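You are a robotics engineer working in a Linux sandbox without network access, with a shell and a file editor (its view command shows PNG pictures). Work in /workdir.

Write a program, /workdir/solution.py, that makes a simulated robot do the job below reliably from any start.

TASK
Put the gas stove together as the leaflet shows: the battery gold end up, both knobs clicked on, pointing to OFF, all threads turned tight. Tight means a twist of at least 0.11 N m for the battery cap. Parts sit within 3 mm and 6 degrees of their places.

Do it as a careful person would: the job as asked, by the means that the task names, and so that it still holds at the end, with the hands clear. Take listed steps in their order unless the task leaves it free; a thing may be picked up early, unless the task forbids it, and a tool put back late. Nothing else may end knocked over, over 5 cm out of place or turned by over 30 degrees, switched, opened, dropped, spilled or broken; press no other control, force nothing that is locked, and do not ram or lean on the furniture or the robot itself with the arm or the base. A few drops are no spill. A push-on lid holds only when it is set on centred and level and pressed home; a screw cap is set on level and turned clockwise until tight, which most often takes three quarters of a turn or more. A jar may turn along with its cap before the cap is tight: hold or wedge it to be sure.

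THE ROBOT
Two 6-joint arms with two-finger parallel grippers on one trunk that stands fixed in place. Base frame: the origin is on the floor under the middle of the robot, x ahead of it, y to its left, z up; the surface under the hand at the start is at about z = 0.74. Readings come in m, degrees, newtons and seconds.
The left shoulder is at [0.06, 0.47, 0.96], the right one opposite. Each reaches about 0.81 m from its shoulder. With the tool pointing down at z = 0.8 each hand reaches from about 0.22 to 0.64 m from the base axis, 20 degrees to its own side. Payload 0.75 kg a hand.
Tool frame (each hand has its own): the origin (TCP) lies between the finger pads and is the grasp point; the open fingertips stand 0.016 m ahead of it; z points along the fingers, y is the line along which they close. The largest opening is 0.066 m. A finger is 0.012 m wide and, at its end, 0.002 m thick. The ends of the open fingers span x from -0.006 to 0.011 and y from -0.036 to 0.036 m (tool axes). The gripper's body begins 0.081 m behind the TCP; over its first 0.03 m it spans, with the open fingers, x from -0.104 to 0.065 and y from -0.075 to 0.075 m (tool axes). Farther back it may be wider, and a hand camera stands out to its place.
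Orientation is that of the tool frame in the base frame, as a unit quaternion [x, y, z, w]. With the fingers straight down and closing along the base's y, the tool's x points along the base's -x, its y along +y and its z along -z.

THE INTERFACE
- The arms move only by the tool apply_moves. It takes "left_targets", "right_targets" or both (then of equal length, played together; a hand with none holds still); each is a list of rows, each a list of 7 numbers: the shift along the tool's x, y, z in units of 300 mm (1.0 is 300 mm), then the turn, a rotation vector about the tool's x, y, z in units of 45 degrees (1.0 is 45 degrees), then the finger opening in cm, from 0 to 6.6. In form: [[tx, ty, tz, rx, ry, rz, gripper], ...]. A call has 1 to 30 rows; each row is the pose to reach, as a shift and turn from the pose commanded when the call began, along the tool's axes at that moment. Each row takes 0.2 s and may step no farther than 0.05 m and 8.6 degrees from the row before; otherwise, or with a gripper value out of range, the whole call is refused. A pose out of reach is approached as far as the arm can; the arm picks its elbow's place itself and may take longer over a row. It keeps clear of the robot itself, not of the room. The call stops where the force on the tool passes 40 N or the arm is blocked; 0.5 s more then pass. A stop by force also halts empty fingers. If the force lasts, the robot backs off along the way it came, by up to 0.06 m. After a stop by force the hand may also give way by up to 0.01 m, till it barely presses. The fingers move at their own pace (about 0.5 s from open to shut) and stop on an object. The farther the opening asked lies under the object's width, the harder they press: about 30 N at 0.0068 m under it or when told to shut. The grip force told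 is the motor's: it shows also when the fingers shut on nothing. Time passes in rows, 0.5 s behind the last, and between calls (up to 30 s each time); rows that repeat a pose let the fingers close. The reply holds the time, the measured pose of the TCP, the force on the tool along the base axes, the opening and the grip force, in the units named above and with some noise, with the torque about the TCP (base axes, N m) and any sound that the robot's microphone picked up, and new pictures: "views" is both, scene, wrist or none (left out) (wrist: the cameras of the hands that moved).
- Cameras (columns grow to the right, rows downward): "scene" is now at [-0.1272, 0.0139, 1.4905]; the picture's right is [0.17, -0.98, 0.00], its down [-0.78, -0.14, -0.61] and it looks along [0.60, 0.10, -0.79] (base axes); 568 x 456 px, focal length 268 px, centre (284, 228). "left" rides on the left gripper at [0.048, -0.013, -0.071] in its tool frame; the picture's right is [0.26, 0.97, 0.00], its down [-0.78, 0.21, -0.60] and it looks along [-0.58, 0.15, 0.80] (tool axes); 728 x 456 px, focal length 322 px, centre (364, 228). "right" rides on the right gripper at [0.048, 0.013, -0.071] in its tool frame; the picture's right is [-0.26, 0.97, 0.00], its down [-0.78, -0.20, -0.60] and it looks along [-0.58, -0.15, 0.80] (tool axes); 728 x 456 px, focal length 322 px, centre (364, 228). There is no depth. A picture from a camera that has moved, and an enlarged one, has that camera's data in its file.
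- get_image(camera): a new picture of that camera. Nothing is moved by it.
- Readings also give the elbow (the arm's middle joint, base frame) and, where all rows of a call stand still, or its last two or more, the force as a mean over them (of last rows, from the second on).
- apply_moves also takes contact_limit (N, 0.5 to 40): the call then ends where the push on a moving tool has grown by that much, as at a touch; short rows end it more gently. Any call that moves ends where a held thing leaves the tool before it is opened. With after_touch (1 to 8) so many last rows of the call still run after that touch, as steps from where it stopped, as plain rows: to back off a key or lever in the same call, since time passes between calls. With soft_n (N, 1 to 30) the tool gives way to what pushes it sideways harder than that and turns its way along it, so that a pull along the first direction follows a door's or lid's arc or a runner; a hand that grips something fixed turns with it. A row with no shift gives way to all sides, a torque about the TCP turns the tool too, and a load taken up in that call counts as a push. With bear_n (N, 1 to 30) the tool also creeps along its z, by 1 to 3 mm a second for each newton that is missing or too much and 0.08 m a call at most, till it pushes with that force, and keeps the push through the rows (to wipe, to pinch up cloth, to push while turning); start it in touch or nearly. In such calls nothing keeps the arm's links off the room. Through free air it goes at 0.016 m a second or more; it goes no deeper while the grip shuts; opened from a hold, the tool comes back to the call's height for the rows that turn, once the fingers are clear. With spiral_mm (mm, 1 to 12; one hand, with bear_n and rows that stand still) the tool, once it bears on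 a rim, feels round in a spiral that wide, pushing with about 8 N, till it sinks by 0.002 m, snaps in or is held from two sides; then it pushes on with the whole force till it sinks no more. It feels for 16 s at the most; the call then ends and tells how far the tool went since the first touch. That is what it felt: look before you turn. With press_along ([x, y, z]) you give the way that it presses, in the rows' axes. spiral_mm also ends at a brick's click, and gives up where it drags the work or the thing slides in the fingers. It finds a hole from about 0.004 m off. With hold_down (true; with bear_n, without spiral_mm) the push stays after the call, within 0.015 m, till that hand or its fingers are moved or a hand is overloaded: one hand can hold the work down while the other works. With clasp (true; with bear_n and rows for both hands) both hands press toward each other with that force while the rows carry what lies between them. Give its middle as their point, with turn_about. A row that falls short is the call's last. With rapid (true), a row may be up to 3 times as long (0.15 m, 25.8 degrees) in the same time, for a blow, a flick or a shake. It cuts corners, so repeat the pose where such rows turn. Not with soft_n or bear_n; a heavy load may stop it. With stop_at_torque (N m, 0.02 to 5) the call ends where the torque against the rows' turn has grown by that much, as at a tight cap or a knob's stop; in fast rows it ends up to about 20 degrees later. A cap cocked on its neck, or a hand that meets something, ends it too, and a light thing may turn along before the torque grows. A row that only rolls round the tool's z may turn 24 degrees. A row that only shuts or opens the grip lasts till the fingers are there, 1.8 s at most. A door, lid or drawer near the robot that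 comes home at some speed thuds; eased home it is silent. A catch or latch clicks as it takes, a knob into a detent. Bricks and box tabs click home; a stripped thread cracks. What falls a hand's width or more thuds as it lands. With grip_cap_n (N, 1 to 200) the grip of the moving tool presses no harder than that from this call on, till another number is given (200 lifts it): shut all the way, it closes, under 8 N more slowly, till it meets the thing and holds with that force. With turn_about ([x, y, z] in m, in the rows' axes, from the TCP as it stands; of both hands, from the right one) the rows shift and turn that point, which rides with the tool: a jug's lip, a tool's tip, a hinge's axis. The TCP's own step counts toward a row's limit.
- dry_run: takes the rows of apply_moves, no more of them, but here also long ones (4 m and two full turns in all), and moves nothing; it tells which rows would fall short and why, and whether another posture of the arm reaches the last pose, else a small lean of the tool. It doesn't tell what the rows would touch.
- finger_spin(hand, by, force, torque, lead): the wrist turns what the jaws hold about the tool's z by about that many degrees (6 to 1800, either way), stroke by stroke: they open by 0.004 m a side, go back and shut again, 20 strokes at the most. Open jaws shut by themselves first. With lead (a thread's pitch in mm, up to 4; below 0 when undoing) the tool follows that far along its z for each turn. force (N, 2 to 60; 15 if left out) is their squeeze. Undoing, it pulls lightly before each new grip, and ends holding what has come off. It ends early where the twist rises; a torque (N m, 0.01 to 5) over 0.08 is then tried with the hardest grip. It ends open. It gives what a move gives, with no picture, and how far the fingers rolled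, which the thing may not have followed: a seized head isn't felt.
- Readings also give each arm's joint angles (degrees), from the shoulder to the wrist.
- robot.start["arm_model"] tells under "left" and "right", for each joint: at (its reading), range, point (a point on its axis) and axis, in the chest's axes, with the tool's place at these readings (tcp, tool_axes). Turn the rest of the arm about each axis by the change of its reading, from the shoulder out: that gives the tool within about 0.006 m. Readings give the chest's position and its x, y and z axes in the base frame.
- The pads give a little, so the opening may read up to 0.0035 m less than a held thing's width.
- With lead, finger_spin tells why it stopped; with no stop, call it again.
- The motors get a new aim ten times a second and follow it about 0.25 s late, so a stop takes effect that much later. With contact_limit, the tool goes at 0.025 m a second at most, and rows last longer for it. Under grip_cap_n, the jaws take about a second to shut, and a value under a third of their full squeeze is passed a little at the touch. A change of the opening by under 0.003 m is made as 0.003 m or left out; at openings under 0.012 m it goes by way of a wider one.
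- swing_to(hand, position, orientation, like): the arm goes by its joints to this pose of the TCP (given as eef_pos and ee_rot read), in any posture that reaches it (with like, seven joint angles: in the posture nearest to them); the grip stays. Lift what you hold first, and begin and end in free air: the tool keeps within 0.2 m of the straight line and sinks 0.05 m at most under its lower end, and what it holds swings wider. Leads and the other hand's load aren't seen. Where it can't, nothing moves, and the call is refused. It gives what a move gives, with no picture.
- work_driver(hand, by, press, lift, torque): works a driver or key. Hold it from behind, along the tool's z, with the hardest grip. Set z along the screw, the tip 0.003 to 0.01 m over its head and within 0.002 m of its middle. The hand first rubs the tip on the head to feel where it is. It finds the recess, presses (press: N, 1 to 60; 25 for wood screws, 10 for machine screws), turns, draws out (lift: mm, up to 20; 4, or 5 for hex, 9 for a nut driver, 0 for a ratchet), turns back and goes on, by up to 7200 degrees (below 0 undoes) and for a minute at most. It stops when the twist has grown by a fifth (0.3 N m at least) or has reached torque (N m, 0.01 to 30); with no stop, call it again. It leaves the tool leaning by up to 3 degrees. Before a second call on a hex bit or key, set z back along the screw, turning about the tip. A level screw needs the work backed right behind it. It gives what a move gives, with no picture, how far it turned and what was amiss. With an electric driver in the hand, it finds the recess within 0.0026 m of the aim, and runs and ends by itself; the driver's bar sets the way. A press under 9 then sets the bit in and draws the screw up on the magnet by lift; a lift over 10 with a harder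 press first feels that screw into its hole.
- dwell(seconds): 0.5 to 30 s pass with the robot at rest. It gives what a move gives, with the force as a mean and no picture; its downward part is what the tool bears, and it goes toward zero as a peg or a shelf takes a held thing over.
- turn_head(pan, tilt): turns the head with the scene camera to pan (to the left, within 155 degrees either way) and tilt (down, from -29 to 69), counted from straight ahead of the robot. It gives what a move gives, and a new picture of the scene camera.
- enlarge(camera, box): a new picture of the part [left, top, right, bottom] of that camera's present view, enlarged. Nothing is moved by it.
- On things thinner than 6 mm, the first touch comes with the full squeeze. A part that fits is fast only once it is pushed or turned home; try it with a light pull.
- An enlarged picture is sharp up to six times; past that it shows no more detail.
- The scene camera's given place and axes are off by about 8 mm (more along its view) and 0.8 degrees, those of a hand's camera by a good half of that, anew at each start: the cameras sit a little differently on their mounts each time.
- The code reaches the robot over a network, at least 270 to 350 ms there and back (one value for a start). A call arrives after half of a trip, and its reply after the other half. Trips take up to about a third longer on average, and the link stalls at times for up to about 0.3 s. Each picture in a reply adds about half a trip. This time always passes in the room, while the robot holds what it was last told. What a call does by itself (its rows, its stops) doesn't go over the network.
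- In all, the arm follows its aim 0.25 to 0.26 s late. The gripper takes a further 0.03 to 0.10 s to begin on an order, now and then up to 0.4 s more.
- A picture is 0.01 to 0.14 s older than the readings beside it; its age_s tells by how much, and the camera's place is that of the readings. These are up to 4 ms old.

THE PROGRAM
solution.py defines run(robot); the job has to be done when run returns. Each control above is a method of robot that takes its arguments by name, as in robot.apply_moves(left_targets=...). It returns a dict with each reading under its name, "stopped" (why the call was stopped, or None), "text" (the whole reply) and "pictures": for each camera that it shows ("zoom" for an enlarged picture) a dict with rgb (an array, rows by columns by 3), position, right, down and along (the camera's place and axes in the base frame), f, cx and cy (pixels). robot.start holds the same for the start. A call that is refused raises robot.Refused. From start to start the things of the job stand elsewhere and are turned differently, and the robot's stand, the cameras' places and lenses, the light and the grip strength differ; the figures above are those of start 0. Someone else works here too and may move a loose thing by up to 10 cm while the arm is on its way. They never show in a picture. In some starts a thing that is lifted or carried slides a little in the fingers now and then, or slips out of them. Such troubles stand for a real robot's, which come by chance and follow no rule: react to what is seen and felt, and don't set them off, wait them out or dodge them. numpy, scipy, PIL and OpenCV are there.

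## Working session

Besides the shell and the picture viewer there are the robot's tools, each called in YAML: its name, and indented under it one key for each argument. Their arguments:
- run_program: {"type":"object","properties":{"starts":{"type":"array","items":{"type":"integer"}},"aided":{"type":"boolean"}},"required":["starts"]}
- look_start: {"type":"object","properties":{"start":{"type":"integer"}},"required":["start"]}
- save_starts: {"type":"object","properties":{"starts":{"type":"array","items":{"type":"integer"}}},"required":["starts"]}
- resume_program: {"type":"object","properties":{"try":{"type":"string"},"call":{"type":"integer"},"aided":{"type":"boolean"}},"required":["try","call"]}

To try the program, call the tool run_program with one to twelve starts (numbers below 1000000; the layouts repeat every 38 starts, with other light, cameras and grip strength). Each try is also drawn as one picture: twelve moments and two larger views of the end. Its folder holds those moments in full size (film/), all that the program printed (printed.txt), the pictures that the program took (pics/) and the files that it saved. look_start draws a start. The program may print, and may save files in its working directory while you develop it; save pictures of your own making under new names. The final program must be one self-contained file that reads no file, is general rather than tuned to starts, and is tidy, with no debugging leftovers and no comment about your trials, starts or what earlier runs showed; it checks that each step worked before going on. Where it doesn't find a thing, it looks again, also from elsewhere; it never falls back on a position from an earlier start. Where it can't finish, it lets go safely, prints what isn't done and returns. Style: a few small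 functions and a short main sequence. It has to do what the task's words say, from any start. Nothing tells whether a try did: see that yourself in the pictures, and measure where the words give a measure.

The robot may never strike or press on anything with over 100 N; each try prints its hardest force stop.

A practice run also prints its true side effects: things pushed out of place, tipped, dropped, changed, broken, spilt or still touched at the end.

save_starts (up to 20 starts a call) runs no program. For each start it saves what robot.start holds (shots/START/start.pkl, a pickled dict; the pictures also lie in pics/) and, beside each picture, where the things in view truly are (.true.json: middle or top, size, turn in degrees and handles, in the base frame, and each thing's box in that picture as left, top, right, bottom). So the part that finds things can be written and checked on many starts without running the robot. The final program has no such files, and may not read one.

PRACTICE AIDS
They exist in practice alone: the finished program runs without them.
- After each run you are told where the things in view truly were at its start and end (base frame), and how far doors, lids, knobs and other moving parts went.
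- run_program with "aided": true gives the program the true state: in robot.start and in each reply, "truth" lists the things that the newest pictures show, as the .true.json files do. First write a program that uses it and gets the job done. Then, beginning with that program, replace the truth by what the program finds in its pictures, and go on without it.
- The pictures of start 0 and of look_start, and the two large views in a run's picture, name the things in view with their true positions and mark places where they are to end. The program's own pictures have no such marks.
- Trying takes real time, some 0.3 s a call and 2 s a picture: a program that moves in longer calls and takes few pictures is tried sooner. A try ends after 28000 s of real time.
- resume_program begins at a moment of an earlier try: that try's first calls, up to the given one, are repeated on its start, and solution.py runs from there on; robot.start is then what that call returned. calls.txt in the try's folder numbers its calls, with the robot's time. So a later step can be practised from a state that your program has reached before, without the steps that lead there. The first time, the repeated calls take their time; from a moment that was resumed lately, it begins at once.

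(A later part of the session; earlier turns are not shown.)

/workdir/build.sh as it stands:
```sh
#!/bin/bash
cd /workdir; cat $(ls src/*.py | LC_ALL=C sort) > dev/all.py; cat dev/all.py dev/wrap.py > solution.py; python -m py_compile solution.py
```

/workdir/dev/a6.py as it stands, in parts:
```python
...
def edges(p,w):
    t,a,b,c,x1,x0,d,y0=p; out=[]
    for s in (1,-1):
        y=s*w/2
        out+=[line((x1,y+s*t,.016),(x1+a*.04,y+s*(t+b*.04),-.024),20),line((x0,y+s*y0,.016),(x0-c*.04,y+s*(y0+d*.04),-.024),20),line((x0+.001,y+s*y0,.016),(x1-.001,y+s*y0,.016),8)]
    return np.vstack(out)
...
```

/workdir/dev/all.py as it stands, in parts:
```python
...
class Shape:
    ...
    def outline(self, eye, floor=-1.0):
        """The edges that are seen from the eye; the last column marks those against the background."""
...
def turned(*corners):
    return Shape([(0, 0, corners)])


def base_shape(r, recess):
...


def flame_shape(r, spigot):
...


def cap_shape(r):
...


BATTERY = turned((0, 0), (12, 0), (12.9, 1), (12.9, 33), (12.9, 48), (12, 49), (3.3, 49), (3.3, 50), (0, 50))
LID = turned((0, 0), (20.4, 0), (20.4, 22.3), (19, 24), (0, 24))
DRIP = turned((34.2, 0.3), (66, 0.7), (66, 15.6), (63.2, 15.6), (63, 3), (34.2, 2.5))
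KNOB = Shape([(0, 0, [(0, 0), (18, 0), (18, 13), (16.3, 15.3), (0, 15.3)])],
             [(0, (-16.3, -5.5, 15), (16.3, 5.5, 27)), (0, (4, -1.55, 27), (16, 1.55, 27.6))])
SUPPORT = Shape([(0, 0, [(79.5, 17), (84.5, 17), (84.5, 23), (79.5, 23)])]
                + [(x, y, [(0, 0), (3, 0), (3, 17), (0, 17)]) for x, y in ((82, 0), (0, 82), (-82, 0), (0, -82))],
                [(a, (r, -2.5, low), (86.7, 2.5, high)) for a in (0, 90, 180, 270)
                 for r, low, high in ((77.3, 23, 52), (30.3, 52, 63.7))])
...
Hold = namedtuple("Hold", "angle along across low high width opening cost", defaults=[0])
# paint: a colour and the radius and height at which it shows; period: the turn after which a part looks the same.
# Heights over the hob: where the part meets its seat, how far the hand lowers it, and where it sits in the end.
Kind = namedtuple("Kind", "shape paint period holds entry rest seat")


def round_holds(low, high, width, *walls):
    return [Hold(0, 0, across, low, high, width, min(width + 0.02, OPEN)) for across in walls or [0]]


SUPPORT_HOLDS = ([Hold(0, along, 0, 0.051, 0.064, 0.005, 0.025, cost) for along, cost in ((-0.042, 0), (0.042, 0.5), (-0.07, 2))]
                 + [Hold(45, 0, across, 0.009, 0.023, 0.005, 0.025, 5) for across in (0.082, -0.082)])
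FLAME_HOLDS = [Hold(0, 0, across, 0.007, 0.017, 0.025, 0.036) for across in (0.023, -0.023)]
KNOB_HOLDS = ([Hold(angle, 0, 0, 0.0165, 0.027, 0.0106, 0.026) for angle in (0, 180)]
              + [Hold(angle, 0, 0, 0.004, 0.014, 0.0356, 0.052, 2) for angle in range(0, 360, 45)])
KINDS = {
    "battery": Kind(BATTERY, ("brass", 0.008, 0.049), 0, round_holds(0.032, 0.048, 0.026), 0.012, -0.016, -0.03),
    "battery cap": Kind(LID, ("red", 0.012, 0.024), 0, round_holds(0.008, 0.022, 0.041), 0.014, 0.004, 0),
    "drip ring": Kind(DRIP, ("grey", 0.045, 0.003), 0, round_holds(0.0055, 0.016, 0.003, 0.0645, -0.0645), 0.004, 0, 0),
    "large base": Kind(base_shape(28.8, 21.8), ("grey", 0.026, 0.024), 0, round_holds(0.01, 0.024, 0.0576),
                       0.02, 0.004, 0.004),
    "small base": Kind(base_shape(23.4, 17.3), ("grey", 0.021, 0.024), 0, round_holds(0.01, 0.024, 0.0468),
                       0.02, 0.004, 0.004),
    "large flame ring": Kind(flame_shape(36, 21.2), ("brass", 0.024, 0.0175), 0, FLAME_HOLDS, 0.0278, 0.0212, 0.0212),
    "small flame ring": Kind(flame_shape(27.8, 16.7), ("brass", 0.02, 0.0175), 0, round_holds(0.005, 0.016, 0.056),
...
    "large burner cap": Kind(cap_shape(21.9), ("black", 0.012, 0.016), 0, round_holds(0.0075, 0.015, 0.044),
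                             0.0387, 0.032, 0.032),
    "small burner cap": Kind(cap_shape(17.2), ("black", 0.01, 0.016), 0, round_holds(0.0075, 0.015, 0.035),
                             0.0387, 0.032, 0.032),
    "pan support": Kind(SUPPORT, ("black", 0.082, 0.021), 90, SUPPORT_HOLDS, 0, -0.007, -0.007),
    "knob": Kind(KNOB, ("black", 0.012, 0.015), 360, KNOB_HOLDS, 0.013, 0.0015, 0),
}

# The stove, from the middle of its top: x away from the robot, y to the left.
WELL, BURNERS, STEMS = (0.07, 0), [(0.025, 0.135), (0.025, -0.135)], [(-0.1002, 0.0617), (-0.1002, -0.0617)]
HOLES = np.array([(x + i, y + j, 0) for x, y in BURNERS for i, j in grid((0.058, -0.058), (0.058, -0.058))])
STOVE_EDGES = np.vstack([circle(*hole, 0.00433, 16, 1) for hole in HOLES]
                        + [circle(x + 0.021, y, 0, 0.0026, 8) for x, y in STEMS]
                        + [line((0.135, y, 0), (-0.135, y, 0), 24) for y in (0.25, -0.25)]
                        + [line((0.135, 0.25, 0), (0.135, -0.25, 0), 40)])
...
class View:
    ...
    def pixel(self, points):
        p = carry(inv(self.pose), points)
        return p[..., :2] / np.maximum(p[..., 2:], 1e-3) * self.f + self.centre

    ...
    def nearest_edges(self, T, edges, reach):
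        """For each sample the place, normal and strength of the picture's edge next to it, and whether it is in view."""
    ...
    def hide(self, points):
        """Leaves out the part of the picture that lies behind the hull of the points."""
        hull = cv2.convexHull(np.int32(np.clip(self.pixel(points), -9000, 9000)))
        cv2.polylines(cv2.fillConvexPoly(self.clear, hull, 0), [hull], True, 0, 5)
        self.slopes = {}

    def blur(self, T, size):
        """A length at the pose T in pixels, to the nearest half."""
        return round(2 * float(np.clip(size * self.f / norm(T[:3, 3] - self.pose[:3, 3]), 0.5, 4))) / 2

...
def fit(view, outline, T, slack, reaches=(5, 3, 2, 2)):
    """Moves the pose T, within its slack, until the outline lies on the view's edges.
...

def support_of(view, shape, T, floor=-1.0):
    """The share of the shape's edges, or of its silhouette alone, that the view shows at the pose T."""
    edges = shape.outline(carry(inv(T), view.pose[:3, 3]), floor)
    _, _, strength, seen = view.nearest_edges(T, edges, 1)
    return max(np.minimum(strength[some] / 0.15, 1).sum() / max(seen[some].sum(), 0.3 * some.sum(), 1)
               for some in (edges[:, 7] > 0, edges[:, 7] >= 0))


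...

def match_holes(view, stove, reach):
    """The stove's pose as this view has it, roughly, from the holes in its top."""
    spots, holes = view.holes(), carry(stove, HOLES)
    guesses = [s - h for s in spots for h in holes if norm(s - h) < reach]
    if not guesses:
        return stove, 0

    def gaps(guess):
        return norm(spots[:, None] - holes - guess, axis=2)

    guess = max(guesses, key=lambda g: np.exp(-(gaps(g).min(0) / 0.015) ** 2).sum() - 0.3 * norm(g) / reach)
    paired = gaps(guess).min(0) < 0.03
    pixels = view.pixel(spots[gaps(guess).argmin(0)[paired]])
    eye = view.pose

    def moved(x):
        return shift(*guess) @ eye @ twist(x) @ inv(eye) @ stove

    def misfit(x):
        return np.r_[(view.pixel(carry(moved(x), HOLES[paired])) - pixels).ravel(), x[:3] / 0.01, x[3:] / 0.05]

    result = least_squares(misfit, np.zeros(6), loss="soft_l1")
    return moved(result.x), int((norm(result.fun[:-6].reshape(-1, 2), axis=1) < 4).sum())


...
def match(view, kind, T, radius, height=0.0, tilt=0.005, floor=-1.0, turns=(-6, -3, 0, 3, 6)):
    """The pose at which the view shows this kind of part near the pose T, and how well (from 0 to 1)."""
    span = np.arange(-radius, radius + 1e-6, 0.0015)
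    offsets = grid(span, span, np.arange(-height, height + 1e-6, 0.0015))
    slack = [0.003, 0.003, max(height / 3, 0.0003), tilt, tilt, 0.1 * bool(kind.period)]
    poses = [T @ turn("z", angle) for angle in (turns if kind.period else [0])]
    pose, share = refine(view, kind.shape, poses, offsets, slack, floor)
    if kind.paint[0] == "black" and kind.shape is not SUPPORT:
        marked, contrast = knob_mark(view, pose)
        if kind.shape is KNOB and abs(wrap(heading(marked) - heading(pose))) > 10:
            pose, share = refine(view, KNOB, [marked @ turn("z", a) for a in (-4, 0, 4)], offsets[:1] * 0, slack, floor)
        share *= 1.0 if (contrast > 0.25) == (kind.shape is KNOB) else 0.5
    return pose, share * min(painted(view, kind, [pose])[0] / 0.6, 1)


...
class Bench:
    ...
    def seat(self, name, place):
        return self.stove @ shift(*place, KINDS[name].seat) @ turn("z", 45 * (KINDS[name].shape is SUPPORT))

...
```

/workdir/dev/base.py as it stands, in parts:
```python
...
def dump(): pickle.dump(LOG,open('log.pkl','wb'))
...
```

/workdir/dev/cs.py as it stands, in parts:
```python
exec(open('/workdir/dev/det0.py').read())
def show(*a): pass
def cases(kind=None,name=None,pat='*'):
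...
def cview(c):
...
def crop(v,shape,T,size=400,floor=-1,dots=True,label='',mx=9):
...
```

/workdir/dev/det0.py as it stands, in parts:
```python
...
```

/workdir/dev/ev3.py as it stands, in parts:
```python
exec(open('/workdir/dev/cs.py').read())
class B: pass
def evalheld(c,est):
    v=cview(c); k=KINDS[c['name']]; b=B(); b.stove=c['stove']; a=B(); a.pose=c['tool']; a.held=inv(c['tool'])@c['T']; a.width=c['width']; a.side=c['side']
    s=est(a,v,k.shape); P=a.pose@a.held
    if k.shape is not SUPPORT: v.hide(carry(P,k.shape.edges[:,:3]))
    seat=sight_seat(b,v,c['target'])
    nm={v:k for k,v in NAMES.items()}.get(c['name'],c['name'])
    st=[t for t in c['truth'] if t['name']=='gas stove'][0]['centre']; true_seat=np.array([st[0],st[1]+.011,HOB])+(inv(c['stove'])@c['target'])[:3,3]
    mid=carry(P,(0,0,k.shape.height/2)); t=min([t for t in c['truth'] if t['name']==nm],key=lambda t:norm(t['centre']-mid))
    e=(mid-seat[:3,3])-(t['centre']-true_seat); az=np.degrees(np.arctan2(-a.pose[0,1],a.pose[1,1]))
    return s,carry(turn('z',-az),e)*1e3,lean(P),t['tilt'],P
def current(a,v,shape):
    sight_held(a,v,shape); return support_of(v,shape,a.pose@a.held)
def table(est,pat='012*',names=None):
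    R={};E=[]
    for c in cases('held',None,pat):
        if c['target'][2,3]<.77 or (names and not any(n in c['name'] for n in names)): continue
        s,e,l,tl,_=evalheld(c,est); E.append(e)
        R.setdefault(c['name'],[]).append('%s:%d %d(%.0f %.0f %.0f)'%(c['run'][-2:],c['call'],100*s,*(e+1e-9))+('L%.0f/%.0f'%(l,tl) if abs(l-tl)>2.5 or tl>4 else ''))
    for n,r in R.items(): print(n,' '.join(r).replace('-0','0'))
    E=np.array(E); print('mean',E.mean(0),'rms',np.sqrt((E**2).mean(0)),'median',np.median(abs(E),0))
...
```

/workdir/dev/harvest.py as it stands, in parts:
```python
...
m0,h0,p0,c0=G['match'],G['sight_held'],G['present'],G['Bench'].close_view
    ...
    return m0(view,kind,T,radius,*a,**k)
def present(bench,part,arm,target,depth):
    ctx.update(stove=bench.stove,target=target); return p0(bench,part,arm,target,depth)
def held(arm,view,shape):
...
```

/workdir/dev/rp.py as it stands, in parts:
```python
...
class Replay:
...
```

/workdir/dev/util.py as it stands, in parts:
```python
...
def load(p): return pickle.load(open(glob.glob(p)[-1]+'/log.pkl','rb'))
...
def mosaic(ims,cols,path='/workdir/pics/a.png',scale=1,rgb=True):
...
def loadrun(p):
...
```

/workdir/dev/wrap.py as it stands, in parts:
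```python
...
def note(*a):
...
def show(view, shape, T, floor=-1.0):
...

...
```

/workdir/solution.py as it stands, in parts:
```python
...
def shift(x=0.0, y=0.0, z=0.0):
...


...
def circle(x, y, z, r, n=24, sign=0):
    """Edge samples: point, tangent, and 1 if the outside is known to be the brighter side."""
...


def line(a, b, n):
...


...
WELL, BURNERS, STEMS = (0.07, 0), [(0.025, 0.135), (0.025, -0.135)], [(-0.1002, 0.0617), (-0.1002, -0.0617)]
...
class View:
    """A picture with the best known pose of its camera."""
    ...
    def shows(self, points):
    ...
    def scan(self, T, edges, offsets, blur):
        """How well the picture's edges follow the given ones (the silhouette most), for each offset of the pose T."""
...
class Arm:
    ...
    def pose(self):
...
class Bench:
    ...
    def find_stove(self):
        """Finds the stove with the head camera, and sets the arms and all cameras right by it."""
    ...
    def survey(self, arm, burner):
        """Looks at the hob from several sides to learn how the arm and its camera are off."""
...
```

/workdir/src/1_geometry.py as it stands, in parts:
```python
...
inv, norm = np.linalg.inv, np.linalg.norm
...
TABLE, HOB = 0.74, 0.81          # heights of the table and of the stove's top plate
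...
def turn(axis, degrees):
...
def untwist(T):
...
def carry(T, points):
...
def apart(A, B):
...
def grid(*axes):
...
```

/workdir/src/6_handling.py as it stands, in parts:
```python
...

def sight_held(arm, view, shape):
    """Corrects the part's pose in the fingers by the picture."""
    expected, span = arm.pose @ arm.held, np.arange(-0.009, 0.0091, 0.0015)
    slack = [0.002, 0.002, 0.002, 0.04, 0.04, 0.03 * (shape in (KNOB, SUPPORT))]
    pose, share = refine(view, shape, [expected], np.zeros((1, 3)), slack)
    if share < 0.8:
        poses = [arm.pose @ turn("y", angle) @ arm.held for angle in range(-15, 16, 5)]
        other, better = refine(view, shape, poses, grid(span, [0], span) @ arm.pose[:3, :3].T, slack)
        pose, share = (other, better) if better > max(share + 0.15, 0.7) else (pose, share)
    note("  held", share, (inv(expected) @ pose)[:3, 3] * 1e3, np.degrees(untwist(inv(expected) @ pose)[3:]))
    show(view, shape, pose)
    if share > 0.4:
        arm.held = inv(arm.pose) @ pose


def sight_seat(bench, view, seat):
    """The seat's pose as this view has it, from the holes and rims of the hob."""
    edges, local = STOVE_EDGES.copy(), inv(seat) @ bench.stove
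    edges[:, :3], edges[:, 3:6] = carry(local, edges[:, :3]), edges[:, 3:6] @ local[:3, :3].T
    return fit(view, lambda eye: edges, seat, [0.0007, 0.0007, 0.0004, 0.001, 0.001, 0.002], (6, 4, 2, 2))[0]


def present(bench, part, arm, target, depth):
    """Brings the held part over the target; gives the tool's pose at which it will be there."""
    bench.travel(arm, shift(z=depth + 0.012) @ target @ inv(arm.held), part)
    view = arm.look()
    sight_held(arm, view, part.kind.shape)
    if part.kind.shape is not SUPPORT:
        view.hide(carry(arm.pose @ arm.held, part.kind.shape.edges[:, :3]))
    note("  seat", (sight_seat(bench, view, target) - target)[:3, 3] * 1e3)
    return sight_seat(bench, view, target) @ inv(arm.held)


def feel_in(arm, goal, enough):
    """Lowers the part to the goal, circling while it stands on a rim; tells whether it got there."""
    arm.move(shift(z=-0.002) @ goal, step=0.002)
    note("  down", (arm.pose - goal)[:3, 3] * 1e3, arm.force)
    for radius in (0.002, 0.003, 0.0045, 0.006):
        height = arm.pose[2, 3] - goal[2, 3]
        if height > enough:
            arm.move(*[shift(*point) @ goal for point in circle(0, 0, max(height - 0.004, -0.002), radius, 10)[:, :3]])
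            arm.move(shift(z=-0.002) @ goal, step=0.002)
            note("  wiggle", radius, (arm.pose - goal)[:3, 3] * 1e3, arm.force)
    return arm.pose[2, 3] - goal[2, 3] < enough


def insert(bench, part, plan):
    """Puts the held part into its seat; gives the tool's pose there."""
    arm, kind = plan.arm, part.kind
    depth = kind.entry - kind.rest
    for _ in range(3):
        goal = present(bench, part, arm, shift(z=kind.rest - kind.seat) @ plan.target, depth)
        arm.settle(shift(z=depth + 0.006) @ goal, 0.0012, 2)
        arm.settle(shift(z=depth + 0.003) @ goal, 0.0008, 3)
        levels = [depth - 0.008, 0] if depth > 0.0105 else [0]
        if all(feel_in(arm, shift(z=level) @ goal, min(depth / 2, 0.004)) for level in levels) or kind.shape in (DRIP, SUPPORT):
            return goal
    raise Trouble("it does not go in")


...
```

View /workdir/pics/a.png

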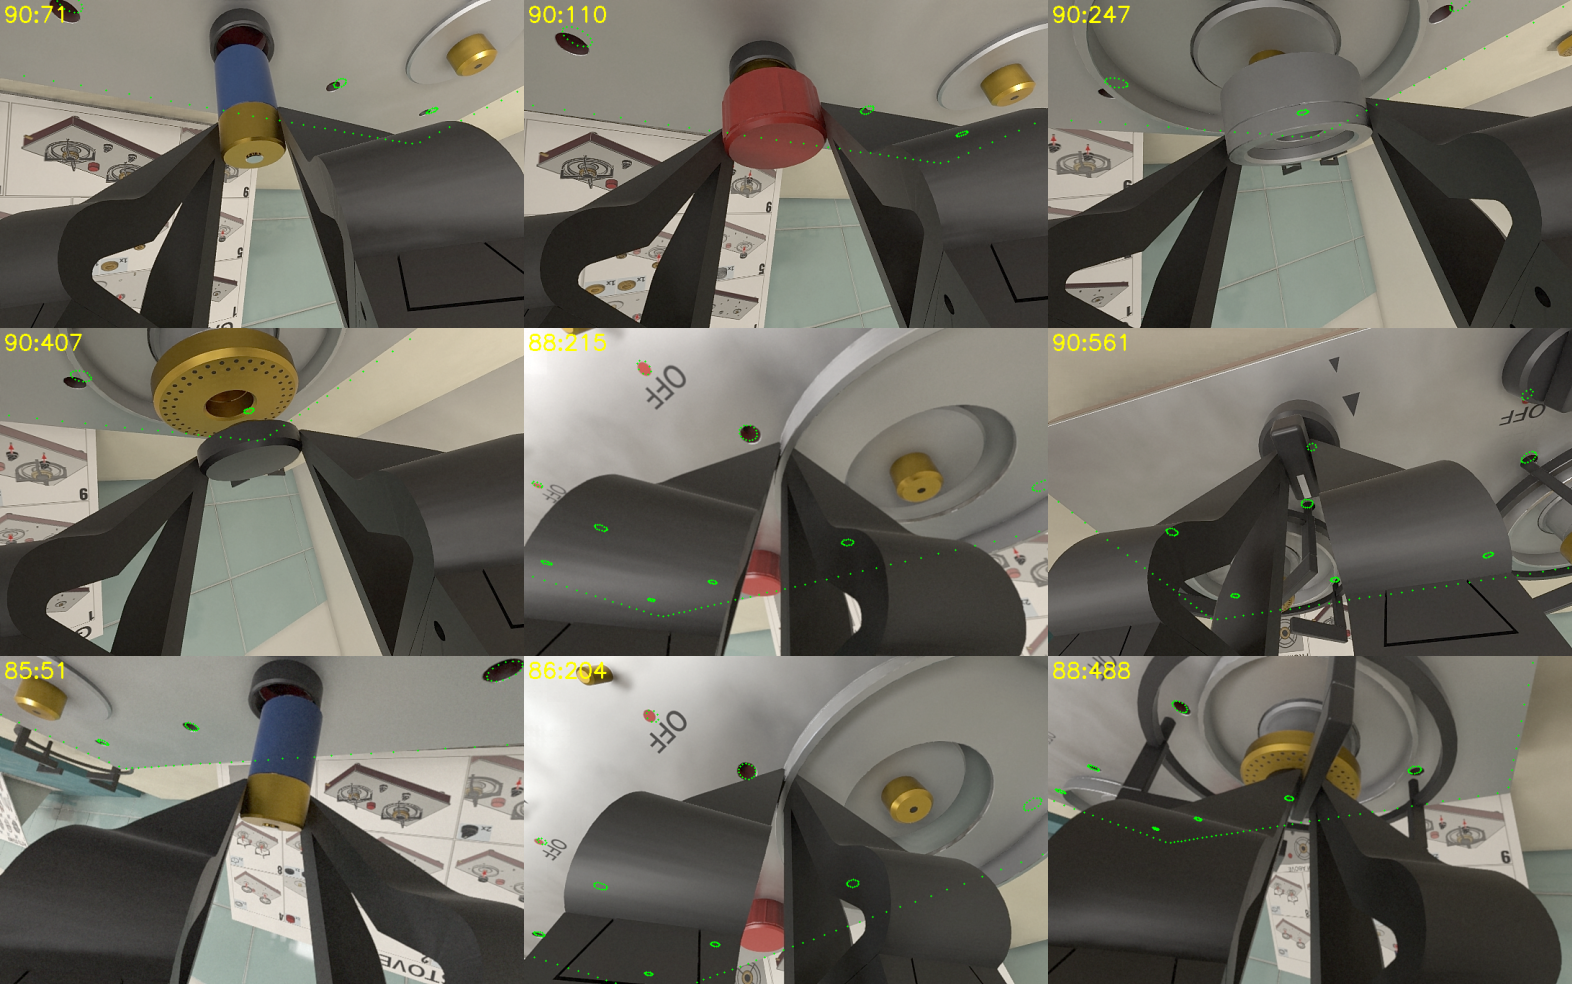

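```bash
cd /workdir && export OMP_NUM_THREADS=1 && cat > /tmp/fx.py <<'E'
exec(open('/workdir/dev/rp.py').read())
exec(open('/workdir/dev/cs.py').read())
V=[]
for d in sorted(glob.glob('/workdir/runs/012*')):
    L=loadrun(d); G={}; os.chdir('/tmp'); exec(open(d+'/solution.py').read(),G); R=Replay(L); G['note']=lambda *a:None
    l0=G['locate_stove']
    def ls(v,s,r):
        out=l0(v,s,r)
        if out[2]>=4 and v.f<500: V.append((v.rgb,v.f,v.centre,v.pose.copy(),v.clear,out[0],out[2]))
        return out
    G['locate_stove']=ls
    G['Bench'](R).find_stove()
pickle.dump(V,open('/tmp/survey.pkl','wb')); print(len(V))
E
python /tmp/fx.py; cat > /tmp/fy.py <<'E'
exec(open('/workdir/dev/cs.py').read())
V=[]
for rgb,f,c,P,cl,S,h in pickle.load(open('/tmp/survey.pkl','rb')):
    v=View(dict(rgb=rgb,f=f,cx=c[0],cy=c[1]),P); v.clear=cl; V.append((v,S))
def acc(place,rs,zs):
    M=np.zeros((len(zs),len(rs)))
    for v,S in V:
        T=S@shift(*place)
        if not v.shows(T[:3,3]): continue
        for j,r in enumerate(rs):
            E=np.c_[circle(0,0,0,r/1e3,40),np.zeros(40)]
            M[:,j]+=v.scan(T,E,np.outer(zs/1e3,S[:3,2]),.5)
    return M
from scipy.ndimage import maximum_filter
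for nm,pl,rs,zs in (('neck',WELL,np.arange(10,22,.25),np.arange(-2,16,.25)),('tube',BURNERS[0],np.arange(1,40,.25),np.arange(-2,24,.25)),('tube2',BURNERS[1],np.arange(1,40,.25),np.arange(-2,24,.25)),('stem',STEMS[0],np.arange(1,8,.25),np.arange(-2,16,.25))):
    M=acc(pl,rs,zs); pk=np.argwhere((M==maximum_filter(M,5))&(M>.25*M.max())); pk=sorted(pk,key=lambda p:-M[tuple(p)])[:8]
    print(nm,[(float(rs[j]),float(zs[i]),round(float(M[i,j]),1)) for i,j in pk])
# straight edges of the hob
for nm,f in (('front',lambda a,z:line((a,.24,z),(a,-.24,z),60)),('left',lambda a,z:line((.13,a+.385,z),(-.13,a+.385,z),60))):
    A=np.arange(-140,-130,.25); zs=np.arange(-6,3,.25); M=np.zeros((len(zs),len(A)))
    for v,S in V:
        for j,a in enumerate(A): M[:,j]+=v.scan(S,np.c_[f(a/1e3,0),np.zeros(60)],np.outer(zs/1e3,S[:3,2]),.5)
    print(nm,[(float(A[M[i].argmax()]),float(zs[i]),round(float(M[i].max()),1)) for i in range(0,len(zs),4)])
E
python /tmp/fy.py
```

```text
52
neck [(14.0, 9.5, 28.1), (15.25, 8.0, 28.0), (16.0, 0.0, 26.8), (18.5, 4.0, 24.8), (11.5, 4.0, 17.9), (10.0, 1.25, 11.8)]
tube [(2.25, 20.5, 28.3), (9.75, 18.0, 28.1), (7.5, 20.25, 22.0), (10.0, 4.5, 18.9), (31.75, 2.0, 18.9), (31.0, 4.25, 17.4), (33.0, 3.5, 16.7), (33.0, -0.5, 15.2)]
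tube2 [(10.0, 18.0, 25.8), (2.25, 20.5, 23.3), (7.75, 20.5, 21.3), (31.75, 2.0, 18.5), (9.75, 4.5, 17.7), (31.0, 4.25, 17.5), (14.25, 12.0, 13.5), (4.5, 22.75, 13.2)]
stem [(2.75, 13.5, 5.8), (3.75, 4.25, 4.1)]
front [(-135.5, -6.0, 5.4), (-135.5, -5.0, 6.0), (-135.25, -4.0, 6.7), (-135.0, -3.0, 7.3), (-135.0, -2.0, 8.1), (-134.75, -1.0, 8.6), (-134.5, 0.0, 8.4), (-134.5, 1.0, 7.9), (-134.0, 2.0, 7.1)]
left [(-135.0, -6.0, 8.3), (-135.0, -5.0, 8.5), (-135.0, -4.0, 8.9), (-133.5, -3.0, 11.1), (-134.75, -2.0, 14.9), (-134.75, -1.0, 18.7), (-135.0, 0.0, 19.4), (-135.25, 1.0, 18.0), (-135.25, 2.0, 13.5)]
```

```bash
cd /workdir && export OMP_NUM_THREADS=1 && cat > /tmp/fz.py <<'E'
exec(open('/workdir/dev/cs.py').read())
V=[]
for rgb,f,c,P,cl,S,h in pickle.load(open('/tmp/survey.pkl','rb')):
    v=View(dict(rgb=rgb,f=f,cx=c[0],cy=c[1]),P); v.clear=cl; V.append((v,S))
ims=[]
N=turned((13.5,0),(16,0),(16,9.7),(14.2,9.7),(13.5,8.5)); U=turned((0,0),(33,0),(33,2.3),(31,4.2),(10,4.2),(10,18.2),(7.8,20.3),(2.3,20.3),(2.3,10),(0,10))
for sh,pl in ((N,WELL),(U,BURNERS[0])):
    W=[(norm(v.pose[:3,3]-(S@shift(*pl))[:3,3]),k) for k,(v,S) in enumerate(V) if v.shows(carry(S@shift(*pl),sh.edges[:,:3])).all()]
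    for _,k in sorted(W)[:12:3]:
        v,S=V[k]; T=S@shift(*pl); T=fit(v,sh.outline,T,[.001,.001,.0003,0,0,0])[0]; ims.append(crop(v,sh,T,300))
mosaic(ims,4)
E
python /tmp/fz.py
```

```text
(no output)
```

View /workdir/pics/a.png

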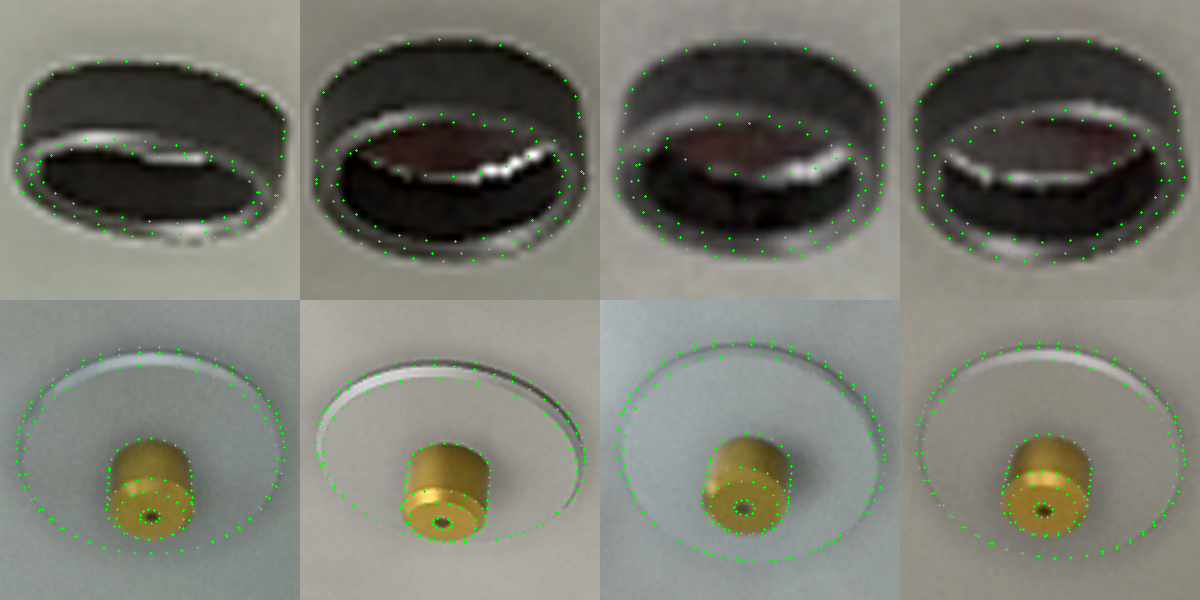

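```bash
cd /workdir && export OMP_NUM_THREADS=1 && cat > dev/ed.py <<'E'
def sub(p, old, new, n=1):
    p='/workdir/'+p; s=open(p).read(); assert old in s, (p, old); open(p,'w').write(s.replace(old,new,n))
def span(p, a, b, new):
    p='/workdir/'+p; s=open(p).read(); i=s.index(a); j=s.index(b,i) if b else len(s); open(p,'w').write(s[:i]+new+s[j:])
G,SH,PI,SE,AR,BE,HA=['src/'+n+'.py' for n in ('1_geometry','2_shapes','3_pictures','3b_search','4_arm','5_bench','6_handling')]
E
python - <<'E'
exec(open('/workdir/dev/ed.py').read())
span(SH,'def base_shape(','LID = ','''def base_shape(r, recess):
    return turned((10.6, 0), (r, 0), (r, 24), (recess + 1.5, 24), (recess, 22.3), (recess, 17.2), (10.6, 17))


def flame_shape(r, spigot):
    return turned((12.5, 0), (spigot, 0), (spigot, 6.3), (r, 6.3), (r, 15.2), (r - 2, 17.5), (14, 17.5), (12.5, 16))


def cap_shape(r):
    return turned((0, 0), (11.9, 0), (11.9, 6.5), (r, 6.5), (r, 13.7), (r - 2, 16), (0, 16))


NECK = turned((13.5, 0), (16, 0), (16, 10), (13.5, 10))
JET = turned((0, 0), (33, 0), (33, 2.3), (31, 4.2), (10, 4.2), (10, 18.2), (7.8, 20.3), (2.3, 20.3), (2.3, 10), (0, 10))
BASES = base_shape(28.8, 21.8), base_shape(23.4, 17.3)
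FLAMES = flame_shape(36, 21.2), flame_shape(27.8, 16.7)
CAPS = cap_shape(21.9), cap_shape(17.2)
BATTERY = turned((0, 0), (12, 0), (12.9, 1), (12.9, 33), (12.9, 48), (12, 49), (3.3, 49), (3.3, 50), (0, 50))
''')
span(SH,'# paint: a colour','def round_holds','''# paint: a colour and the radius and height at which it shows; period: the turn after which a part looks the same.
# Heights over the hob: where the part meets its seat, how far the hand lowers it, and where it sits in the end.
# onto: the shape that it goes onto, and that one's height over the hob.
Kind = namedtuple("Kind", "shape paint period holds entry rest seat onto", defaults=[0, 0, 0, None])


''')
span(SH,'KINDS = {','# The stove, from','''KINDS = {
    "battery": Kind(BATTERY, ("brass", 0.008, 0.049), 0, round_holds(0.032, 0.048, 0.026),
                    0.012, -0.016, -0.03, (NECK, 0)),
    "battery cap": Kind(LID, ("red", 0.012, 0.024), 0, round_holds(0.008, 0.022, 0.041), 0.014, 0.004, 0, (NECK, 0)),
    "drip ring": Kind(DRIP, ("grey", 0.045, 0.003), 0, round_holds(0.0055, 0.016, 0.003, 0.0645, -0.0645),
                      0.004, 0, 0, (JET, 0)),
    "large base": Kind(BASES[0], ("grey", 0.026, 0.024), 0, round_holds(0.01, 0.024, 0.0576),
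                       0.02, 0.004, 0.004, (JET, 0)),
    "small base": Kind(BASES[1], ("grey", 0.021, 0.024), 0, round_holds(0.01, 0.024, 0.0468),
                       0.02, 0.004, 0.004, (JET, 0)),
    "large flame ring": Kind(FLAMES[0], ("brass", 0.024, 0.0175), 0, FLAME_HOLDS,
                             0.0278, 0.0212, 0.0212, (BASES[0], 0.004)),
    "small flame ring": Kind(FLAMES[1], ("brass", 0.02, 0.0175), 0, round_holds(0.005, 0.016, 0.056),
                             0.0278, 0.0212, 0.0212, (BASES[1], 0.004)),
    "large burner cap": Kind(CAPS[0], ("black", 0.012, 0.016), 0, round_holds(0.0075, 0.015, 0.044),
                             0.0387, 0.032, 0.032, (FLAMES[0], 0.0212)),
    "small burner cap": Kind(CAPS[1], ("black", 0.01, 0.016), 0, round_holds(0.0075, 0.015, 0.035),
                             0.0387, 0.032, 0.032, (FLAMES[1], 0.0212)),
    "pan support": Kind(SUPPORT, ("black", 0.082, 0.021), 90, SUPPORT_HOLDS, 0, -0.007, -0.007),
    "knob": Kind(KNOB, ("black", 0.012, 0.015), 360, KNOB_HOLDS, 0.013, 0.0015, 0),
}

''')
span(PI,'def support_of(','def match_holes','''def support_of(view, outline, T):
    """The share of the outline, or of its silhouette alone, that the view shows at the pose T."""
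    edges = outline(carry(inv(T), view.pose[:3, 3]))
    _, _, strength, seen = view.nearest_edges(T, edges, 1)
    return max(np.minimum(strength[some] / 0.15, 1).sum() / max(seen[some].sum(), 0.3 * some.sum(), 1)
               for some in (edges[:, 7] > 0, edges[:, 7] >= 0))


def refine(view, outline, poses, offsets, slack):
    """The best fit of the outline from among the poses with their offsets, and how well it is seen."""
    def doubt(T):
        return 15 * abs(T[2, 3] - poses[0][2, 3])

    outlines = [outline(carry(inv(T), view.pose[:3, 3])) for T in poses]
    coarse, fine = view.blur(poses[0], 0.0008), view.blur(poses[0], 0.0003)
    scores = np.array([view.scan(T, edges[::1 + len(edges) // 200], offsets, coarse) for T, edges in zip(poses, outlines)])
    scores -= 10 * abs(offsets[:, 2])
    nudges, starts = grid(*[np.linspace(-0.001, 0.001, 5)] * 3) * (np.ptp(offsets, axis=0) > 0), []
    while len(starts) < 10 and scores.max() > -1:
        k, j = np.unravel_index(scores.argmax(), scores.shape)
        closer = view.scan(poses[k], outlines[k], offsets[j] + nudges, fine)
        start = shift(*offsets[j] + nudges[closer.argmax()]) @ poses[k]
        starts.append((doubt(start) - closer.max(), start))
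        scores[k, norm(offsets - offsets[j], axis=1) < 0.0024] = -1
    fits = [fit(view, outline, T, slack, (3, 2, 2))[0] for _, T in sorted(starts, key=lambda entry: entry[0])[:3]]
    return max(((T, support_of(view, outline, T)) for T in fits), key=lambda entry: entry[1] - doubt(entry[0]))


''')
sub(SE,'refine(view, kind.shape, poses, offsets, slack, floor)','refine(view, lambda eye: kind.shape.outline(eye, floor), poses, offsets, slack)')
sub(SE,'refine(view, KNOB, [marked @ turn("z", a) for a in (-4, 0, 4)], offsets[:1] * 0, slack, floor)','refine(view, KNOB.outline, [marked @ turn("z", a) for a in (-4, 0, 4)], offsets[:1] * 0, slack)')
sub(HA,'refine(view, shape, [expected]','refine(view, shape.outline, [expected]')
sub(HA,'refine(view, shape, poses','refine(view, shape.outline, poses')
span(HA,'def sight_seat(','def present(','''def sight_seat(bench, view, seat, onto=None):
    """The seat's pose as this view has it, from the holes and rims of the hob and from what the part goes onto."""
    local = inv(seat) @ bench.stove
    marks = np.column_stack([carry(local, STOVE_EDGES[:, :3]), STOVE_EDGES[:, 3:6] @ local[:3, :3].T,
                             STOVE_EDGES[:, 6], np.zeros(len(STOVE_EDGES))])
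    if not onto:
        return fit(view, lambda eye: marks, seat, [0.0007, 0.0007, 0.0004, 0.001, 0.001, 0.002], (6, 4, 2, 2))[0]
    rise, span = np.eye(8)[2] * (HOB + onto[1] - seat[2, 3]), np.arange(-0.009, 0.0091, 0.0015)
    marks = marks[view.shows(carry(seat, marks[:, :3]))]
    pose, share = refine(view, lambda eye: np.vstack([marks, onto[0].outline(eye - rise[:3]) + rise]), [seat],
                         grid(span, span, (-0.003, -0.0015, 0, 0.0015, 0.003)), [0.002, 0.002, 0.001] + [0.005] * 3)
    note("  onto", share, (pose - seat)[:3, 3] * 1e3)
    return shift(*(pose - seat)[:3, 3]) @ seat if share > 0.35 else sight_seat(bench, view, seat)


''')
sub('dev/ev3.py',"if k.shape is not SUPPORT: v.hide","if k.shape not in (SUPPORT,DRIP): v.hide")
sub('dev/ev3.py',"seat=sight_seat(b,v,c['target'])","global SHARE; SHARE=0; seat=sight_seat(b,v,c['target'],k.onto if apart(c['target'],c['stove']@shift(*WELL))<.005 or min(apart(c['target'],c['stove']@shift(*p)) for p in BURNERS)<.005 else None)")
sub('dev/ev3.py',"support_of(v,shape,a.pose","support_of(v,shape.outline,a.pose")
sub('dev/ev3.py',"class B: pass","class B: pass\ndef note(*a):\n    global SHARE\n    if a[0]=='  onto': SHARE=a[1]")
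sub('dev/ev3.py',"if c['target'][2,3]<.77 or","if c['target'][2,3]<.77 or min(apart(c['target'],c['stove']@shift(*p)) for p in [WELL]+BURNERS+STEMS)>.005 or")
sub('dev/ev3.py',"'%s:%d %d(%.0f %.0f %.0f)'%(c['run'][-2:],c['call'],100*s,*(e+1e-9))","('%s:%d '%(c['run'][-2:],c['call']) if abs(e).max()>1.5 else '')+'%d/%d(%.0f %.0f %.0f)'%(100*s,100*SHARE,*(e+1e-9))")
E
./build.sh; python dev/ev3.py '012*'
```

```text
battery 99/84(1 0 -1) 81/69(0 1 -1) 86:52 95/75(2 0 -1) 87:49 91/95(1 0 -2) 88:52 95/92(2 1 0) 89:53 99/86(2 0 -1) 90:71 95/79(2 0 -2) 91:54 90/76(2 0 -2)
battery cap 85/61(1 -1 -1) 85:77 83/60(3 0 -2) 86:77 88/58(3 0 0) 96/67(1 1 -1) 88:75 77/58(3 -1 -1) 89:83 70/56(2 1 -2) 90:110 89/64(2 0 -1) 84/62(1 1 0)
drip ring 84:205 9/49(-3 -1 0) 67/46(-1 1 1) 84/45(-1 -1 1) 85:260 72/39(1 -2 -1) 76/47(0 1 0) 85/64(0 1 1) 60/48(0 0 1) 87:179 79/44(0 1 3) 88:215 10/42(2 -1 1) 47/43(0 -1 1) 66/49(0 0 0) 81/42(0 0 0) 83/47(-1 0 0) 90:226 18/49(-4 0 -1) 78/43(0 -1 1) 91:238 78/49(-2 1 2)
large base 78/76(0 0 1) 84/81(-1 1 0) 80/79(0 0 1) 69/85(-1 -1 0) 66/65(0 -1 0) 77/53(-1 0 1) 80/84(-1 0 0) 71/83(-1 0 1)
small base 97/82(0 0 0) 74/70(-1 1 1) 77/83(-1 0 0) 94/74(-1 0 0) 88:320 76/65(-2 1 1) 69/89(-1 0 0) 74/75(0 0 1) 78/68(0 1 1)
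large flame ring 84:334 95/66(6 3 1) 85:404 86/56(4 3 1) 90/49(1 1 0) 87:279 89/67(6 4 -4) 88:365 92/41(8 5 2) 89:384 94/65(3 4 -1) 90:338 8/36(1 5 5)L0/9 91:409 89/44(5 3 1)
small flame ring 82/74(1 1 -1) 86/66(1 0 0) 92/84(0 -1 0) 88/56(0 0 0) 96/73(0 -1 0) 94/60(0 1 0) 94/75(0 -1 -1)
large burner cap 84:404 93/88(-1 1 -6)L2/179 85:488 86/82(2 0 -1) 100/91(0 -1 0) 87/86(1 1 -1) 88:446 80/69(2 0 -1) 81/81(1 -1 -1) 72/88(1 1 -1)
small burner cap 91/86(-1 1 -1) 66/84(1 0 0) 86:485 91/94(-2 1 1) 87:369 57/87(-1 -2 0) 54/90(-1 0 0) 50/90(-1 1 -1) 84/81(-1 1 0) 66/83(0 -1 -1) 53/80(0 1 -1) 67/90(1 -1 -1)
pan support 55/0(1 0 0) 41/0(0 0 1) 62/0(1 0 1) 48/0(0 -1 0) 45/0(1 -1 0) 59/0(1 0 1) 49/0(-1 0 0) 87:476 56/0(0 0 2) 88:488 17/0(-3 -1 0) 31/0(1 1 0) 68/0(1 1 1) 55/0(0 0 0) 62/0(0 1 0) 19/0(1 1 0)
knob 80/0(1 0 0) 100/0(-1 0 -1) 96/0(1 1 0) 93/0(1 0 -1) 97/0(1 0 0) 84/0(1 0 -1) 71/0(1 1 -1) 82/0(0 1 0) 88:533 90/0(2 1 -2) 92/0(0 0 -1) 100/0(0 0 -1) 96/0(0 -1 1) 90:527 93/0(0 -2 -2) 90:561 89/0(3 0 -1)
mean [ 0.56  0.35 -0.15] rms [1.83 1.29 1.21] median [0.86 0.65 0.69]
```

```bash
cd /workdir && export OMP_NUM_THREADS=1 && cat > /tmp/v.py <<'E'
import sys; sys.argv=sys.argv[:1]
exec(open('/workdir/dev/ev3.py').read())
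want=[('84',334),('85',404),('87',279),('88',365),('84',205),('88',215)]
C={(c['run'][-2:],c['call']):c for c in cases('held',None,'012*')}
ims=[]
for w in want:
    c=C[w]; v=cview(c); k=KINDS[c['name']]; im=(255*(v.rgb/255.)**.7).astype('u1'); P=evalheld(c,current)[-1]
    T=shift(z=HOB+k.onto[1]-c['target'][2,3])@c['target']
    for S,T,col in ((k.onto[0],T,(0,255,0)),(k.shape,P,(255,0,255))):
      for u,y in v.pixel(carry(T,S.outline(carry(inv(T),v.pose[:3,3]))[:,:3])):
        if 0<u<727 and 0<y<455: cv2.circle(im,(int(u),int(y)),1,col,-1)
    cv2.putText(im,'%s:%d'%w,(5,30),0,1,(255,255,0),2); ims.append(im[:330,100:640] if k.shape is not DRIP else im[:330,188:728])
mosaic(ims,3)
E
python /tmp/v.py
```

```text
(no output)
```

View /workdir/pics/a.png

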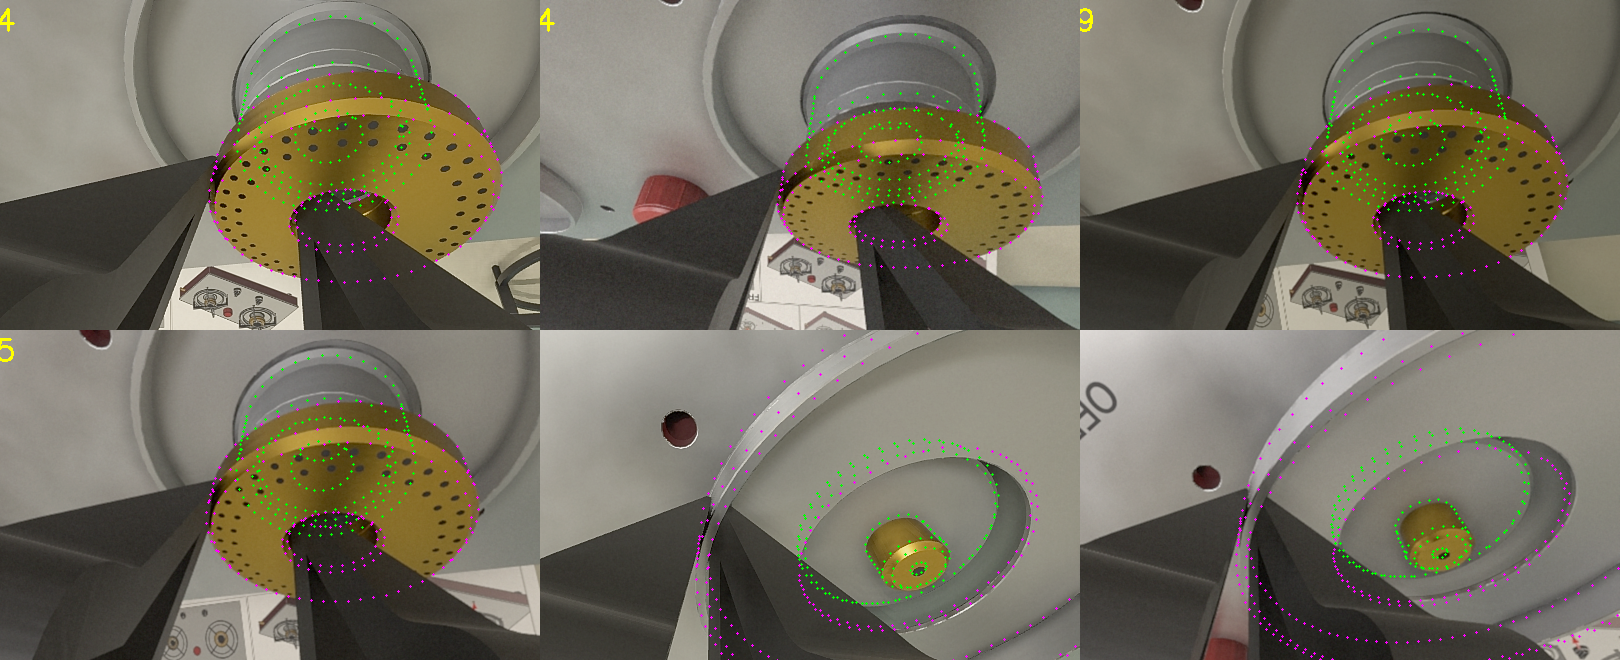

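```bash
cd /workdir && export OMP_NUM_THREADS=1 && python - <<'E'
exec(open('/workdir/dev/ed.py').read())
sub(SH,'''FLAME_HOLDS,
                             0.0278, 0.0212, 0.0212, (BASES[0], 0.004)),''','''FLAME_HOLDS, 0.0278, 0.0212, 0.0212),''')
sub(SH,'NECK = turned((13.5, 0), (16, 0), (16, 10), (13.5, 10))','NECK = turned((13.6, 0), (16.2, 0), (16.2, 10), (13.6, 10))')
sub(SH,'(20.4, 0), (20.4, 22.3), (19, 24)','(20.25, 0), (20.25, 22.3), (18.8, 24)')
sub(SH,'cap_shape(21.9)','cap_shape(21.8)')
span(HA,'def sight_held(','def sight_seat(','''def sight_held(arm, view, shape):
    """Corrects the part's pose in the fingers by the picture; tells how well the part is seen there."""
    expected, span = arm.pose @ arm.held, np.arange(-0.009, 0.0091, 0.0015)
    slack = [0.002, 0.002, 0.002, 0.04, 0.04, 0.03 * (shape in (KNOB, SUPPORT))]
    pose, share = refine(view, shape.outline, [expected], np.zeros((1, 3)), slack)
    if share < 0.8:
        tips = arm.pose @ shift(0.004, 0, 0.012)
        poses = [tips @ turn("y", pitch) @ turn("x", bank) @ inv(tips) @ expected
                 for pitch in (0, -5, 5, -10, 10, -16, 16) for bank in (0, -3, 3)]
        other, better = refine(view, shape.outline, poses, grid(span, [0], span) @ arm.pose[:3, :3].T, slack)
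        pose, share = (other, better) if better > share + 0.15 else (pose, share)
    note("  held", share, (inv(expected) @ pose)[:3, 3] * 1e3, np.degrees(untwist(inv(expected) @ pose)[3:]))
    show(view, shape, pose)
    if share > 0.35:
        arm.held = inv(arm.pose) @ pose
    return share


''')
sub(HA,'''    if part.kind.shape is not SUPPORT:
        view.hide(''','''    if part.kind.shape not in (DRIP, SUPPORT):
        view.hide(''')
span(HA,'    note("  seat"','def feel_in','''    seen = sight_seat(bench, view, target, onto)
    note("  seat", (seen - target)[:3, 3] * 1e3)
    return seen @ inv(arm.held)


''')
sub(HA,'def present(bench, part, arm, target, depth):','def present(bench, part, arm, target, depth, onto=None):')
sub(HA,'@ plan.target, depth)','@ plan.target, depth, kind.onto)')
sub('dev/harvest.py','def present(bench,part,arm,target,depth):','def present(bench,part,arm,target,*a):')
sub('dev/harvest.py','p0(bench,part,arm,target,depth)','p0(bench,part,arm,target,*a)')
E
./build.sh; python dev/ev3.py '012*' | grep -v "base\|small flame"
```

```text
battery 99/90(1 0 -1) 85:51 81/76(2 1 -2) 86:52 95/74(2 0 -1) 87:49 91/90(1 0 -2) 88:52 95/92(2 1 -1) 89:53 99/86(2 0 -1) 95/80(1 0 -1) 90/81(0 0 -1)
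battery cap 84:76 78/75(2 -1 -1) 85:77 88/63(4 1 -2) 86:77 84/64(2 0 0) 87/80(1 0 0) 88:75 84/65(2 0 -1) 89:83 70/54(2 1 -1) 90:110 91/71(2 0 -1) 90/65(1 1 0)
drip ring 69/49(0 -1 1) 67/46(-1 1 1) 84/45(-1 -1 1) 85:260 72/39(1 -2 -1) 76/47(0 1 0) 85/64(0 1 1) 87:159 88/48(0 0 2) 87:179 79/44(0 1 3) 77/42(-1 -1 1) 47/43(0 -1 1) 66/49(0 0 0) 89:254 85/42(0 -2 -2) 83/47(-1 0 0) 66/49(0 0 0) 78/43(0 -1 1) 91:238 78/49(-2 1 2)
large flame ring 95/0(0 0 1) 85:404 86/0(1 0 2) 91/0(0 0 1) 89/0(0 1 0) 88:365 92/0(2 0 2) 94/0(0 0 0) 90:338 8/0(4 -4 5)L0/9 89/0(0 1 1)
large burner cap 84:404 94/88(-1 1 -5)L2/179 85:488 81/82(2 0 -1) 100/91(0 -1 0) 83/86(1 1 -1) 88:446 77/69(2 0 0) 81/81(1 -1 -1) 68/88(1 1 -1)
small burner cap 91/86(-1 1 -1) 66/84(1 0 0) 86:485 91/94(-2 1 1) 87:369 57/87(-1 -2 0) 54/90(-1 0 0) 50/90(-1 1 -1) 84/81(-1 1 0) 66/83(0 -1 -1) 53/80(0 1 -1) 67/90(1 -1 -1)
pan support 55/0(1 0 0) 41/0(0 0 1) 62/0(1 0 1) 48/0(0 -1 0) 45/0(1 -1 0) 59/0(1 0 1) 49/0(-1 0 0) 87:476 56/0(0 0 2) 55/0(-1 -1 1) 31/0(1 1 0) 68/0(1 1 1) 55/0(0 0 0) 62/0(0 1 0) 62/0(0 -1 1)
knob 80/0(1 0 0) 100/0(-1 0 -1) 96/0(1 1 0) 93/0(1 0 -1) 97/0(1 0 0) 84/0(1 0 -1) 71/0(1 1 -1) 82/0(0 1 0) 88:533 90/0(2 1 -2) 92/0(0 0 -1) 100/0(0 0 -1) 96/0(0 -1 1) 90:527 95/0(0 -2 -2) 90:561 89/0(3 0 -1)
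mean [ 0.3   0.04 -0.02] rms [1.1  0.86 1.17] median [0.67 0.56 0.69]
```

```bash
cd /workdir && export OMP_NUM_THREADS=1 && cat > /tmp/v.py <<'E'
import sys; sys.argv=sys.argv[:1]
exec(open('/workdir/dev/ev3.py').read())
C=[c for c in cases('held','battery','01[12]*') if 'target' in c and apart(c['target'],c['stove']@shift(*WELL))<.005 and c['run'][-2:]!='90']
ims=[];W=[]
for c in C:
    v=cview(c); k=KINDS[c['name']]; b=B(); b.stove=c['stove']; v.hide(carry(c['T'],k.shape.edges[:,:3]))
    s0=sight_seat(b,v,c['target']); s1=sight_seat(b,v,c['target'],k.onto); az=np.degrees(np.arctan2(-c['tool'][0,1],c['tool'][1,1]))
    print(c['name'][-3:],np.round(carry(turn('z',-az),(s1-s0)[:3,3])*1e3,1),end=' ')
    if len(ims)<8: ims.append(crop(v,NECK,shift(z=HOB-c['target'][2,3])@s1,380))
mosaic(ims,4)
E
python /tmp/v.py
```

```text
ery [-0.7  0.4  0.5] cap [-1.1 -0.4  0.4] ery [-1.1  0.   0.5] cap [-3.2 -0.4  0.9] ery [-1.1 -0.4  0.7] cap [ 1.6  0.3 -0.3] ery [-1.1  0.7  0.2] cap [0.4 0.2 1.9] ery [-1.5 -1.3 -0.1] cap [-1.6  0.9 -0.1] ery [-1.2  0.5  0.7] cap [-1.5 -0.   0.2] ery [-1.5 -0.2  0.8] cap [ 0.9 -0.3 -0.3] 
```

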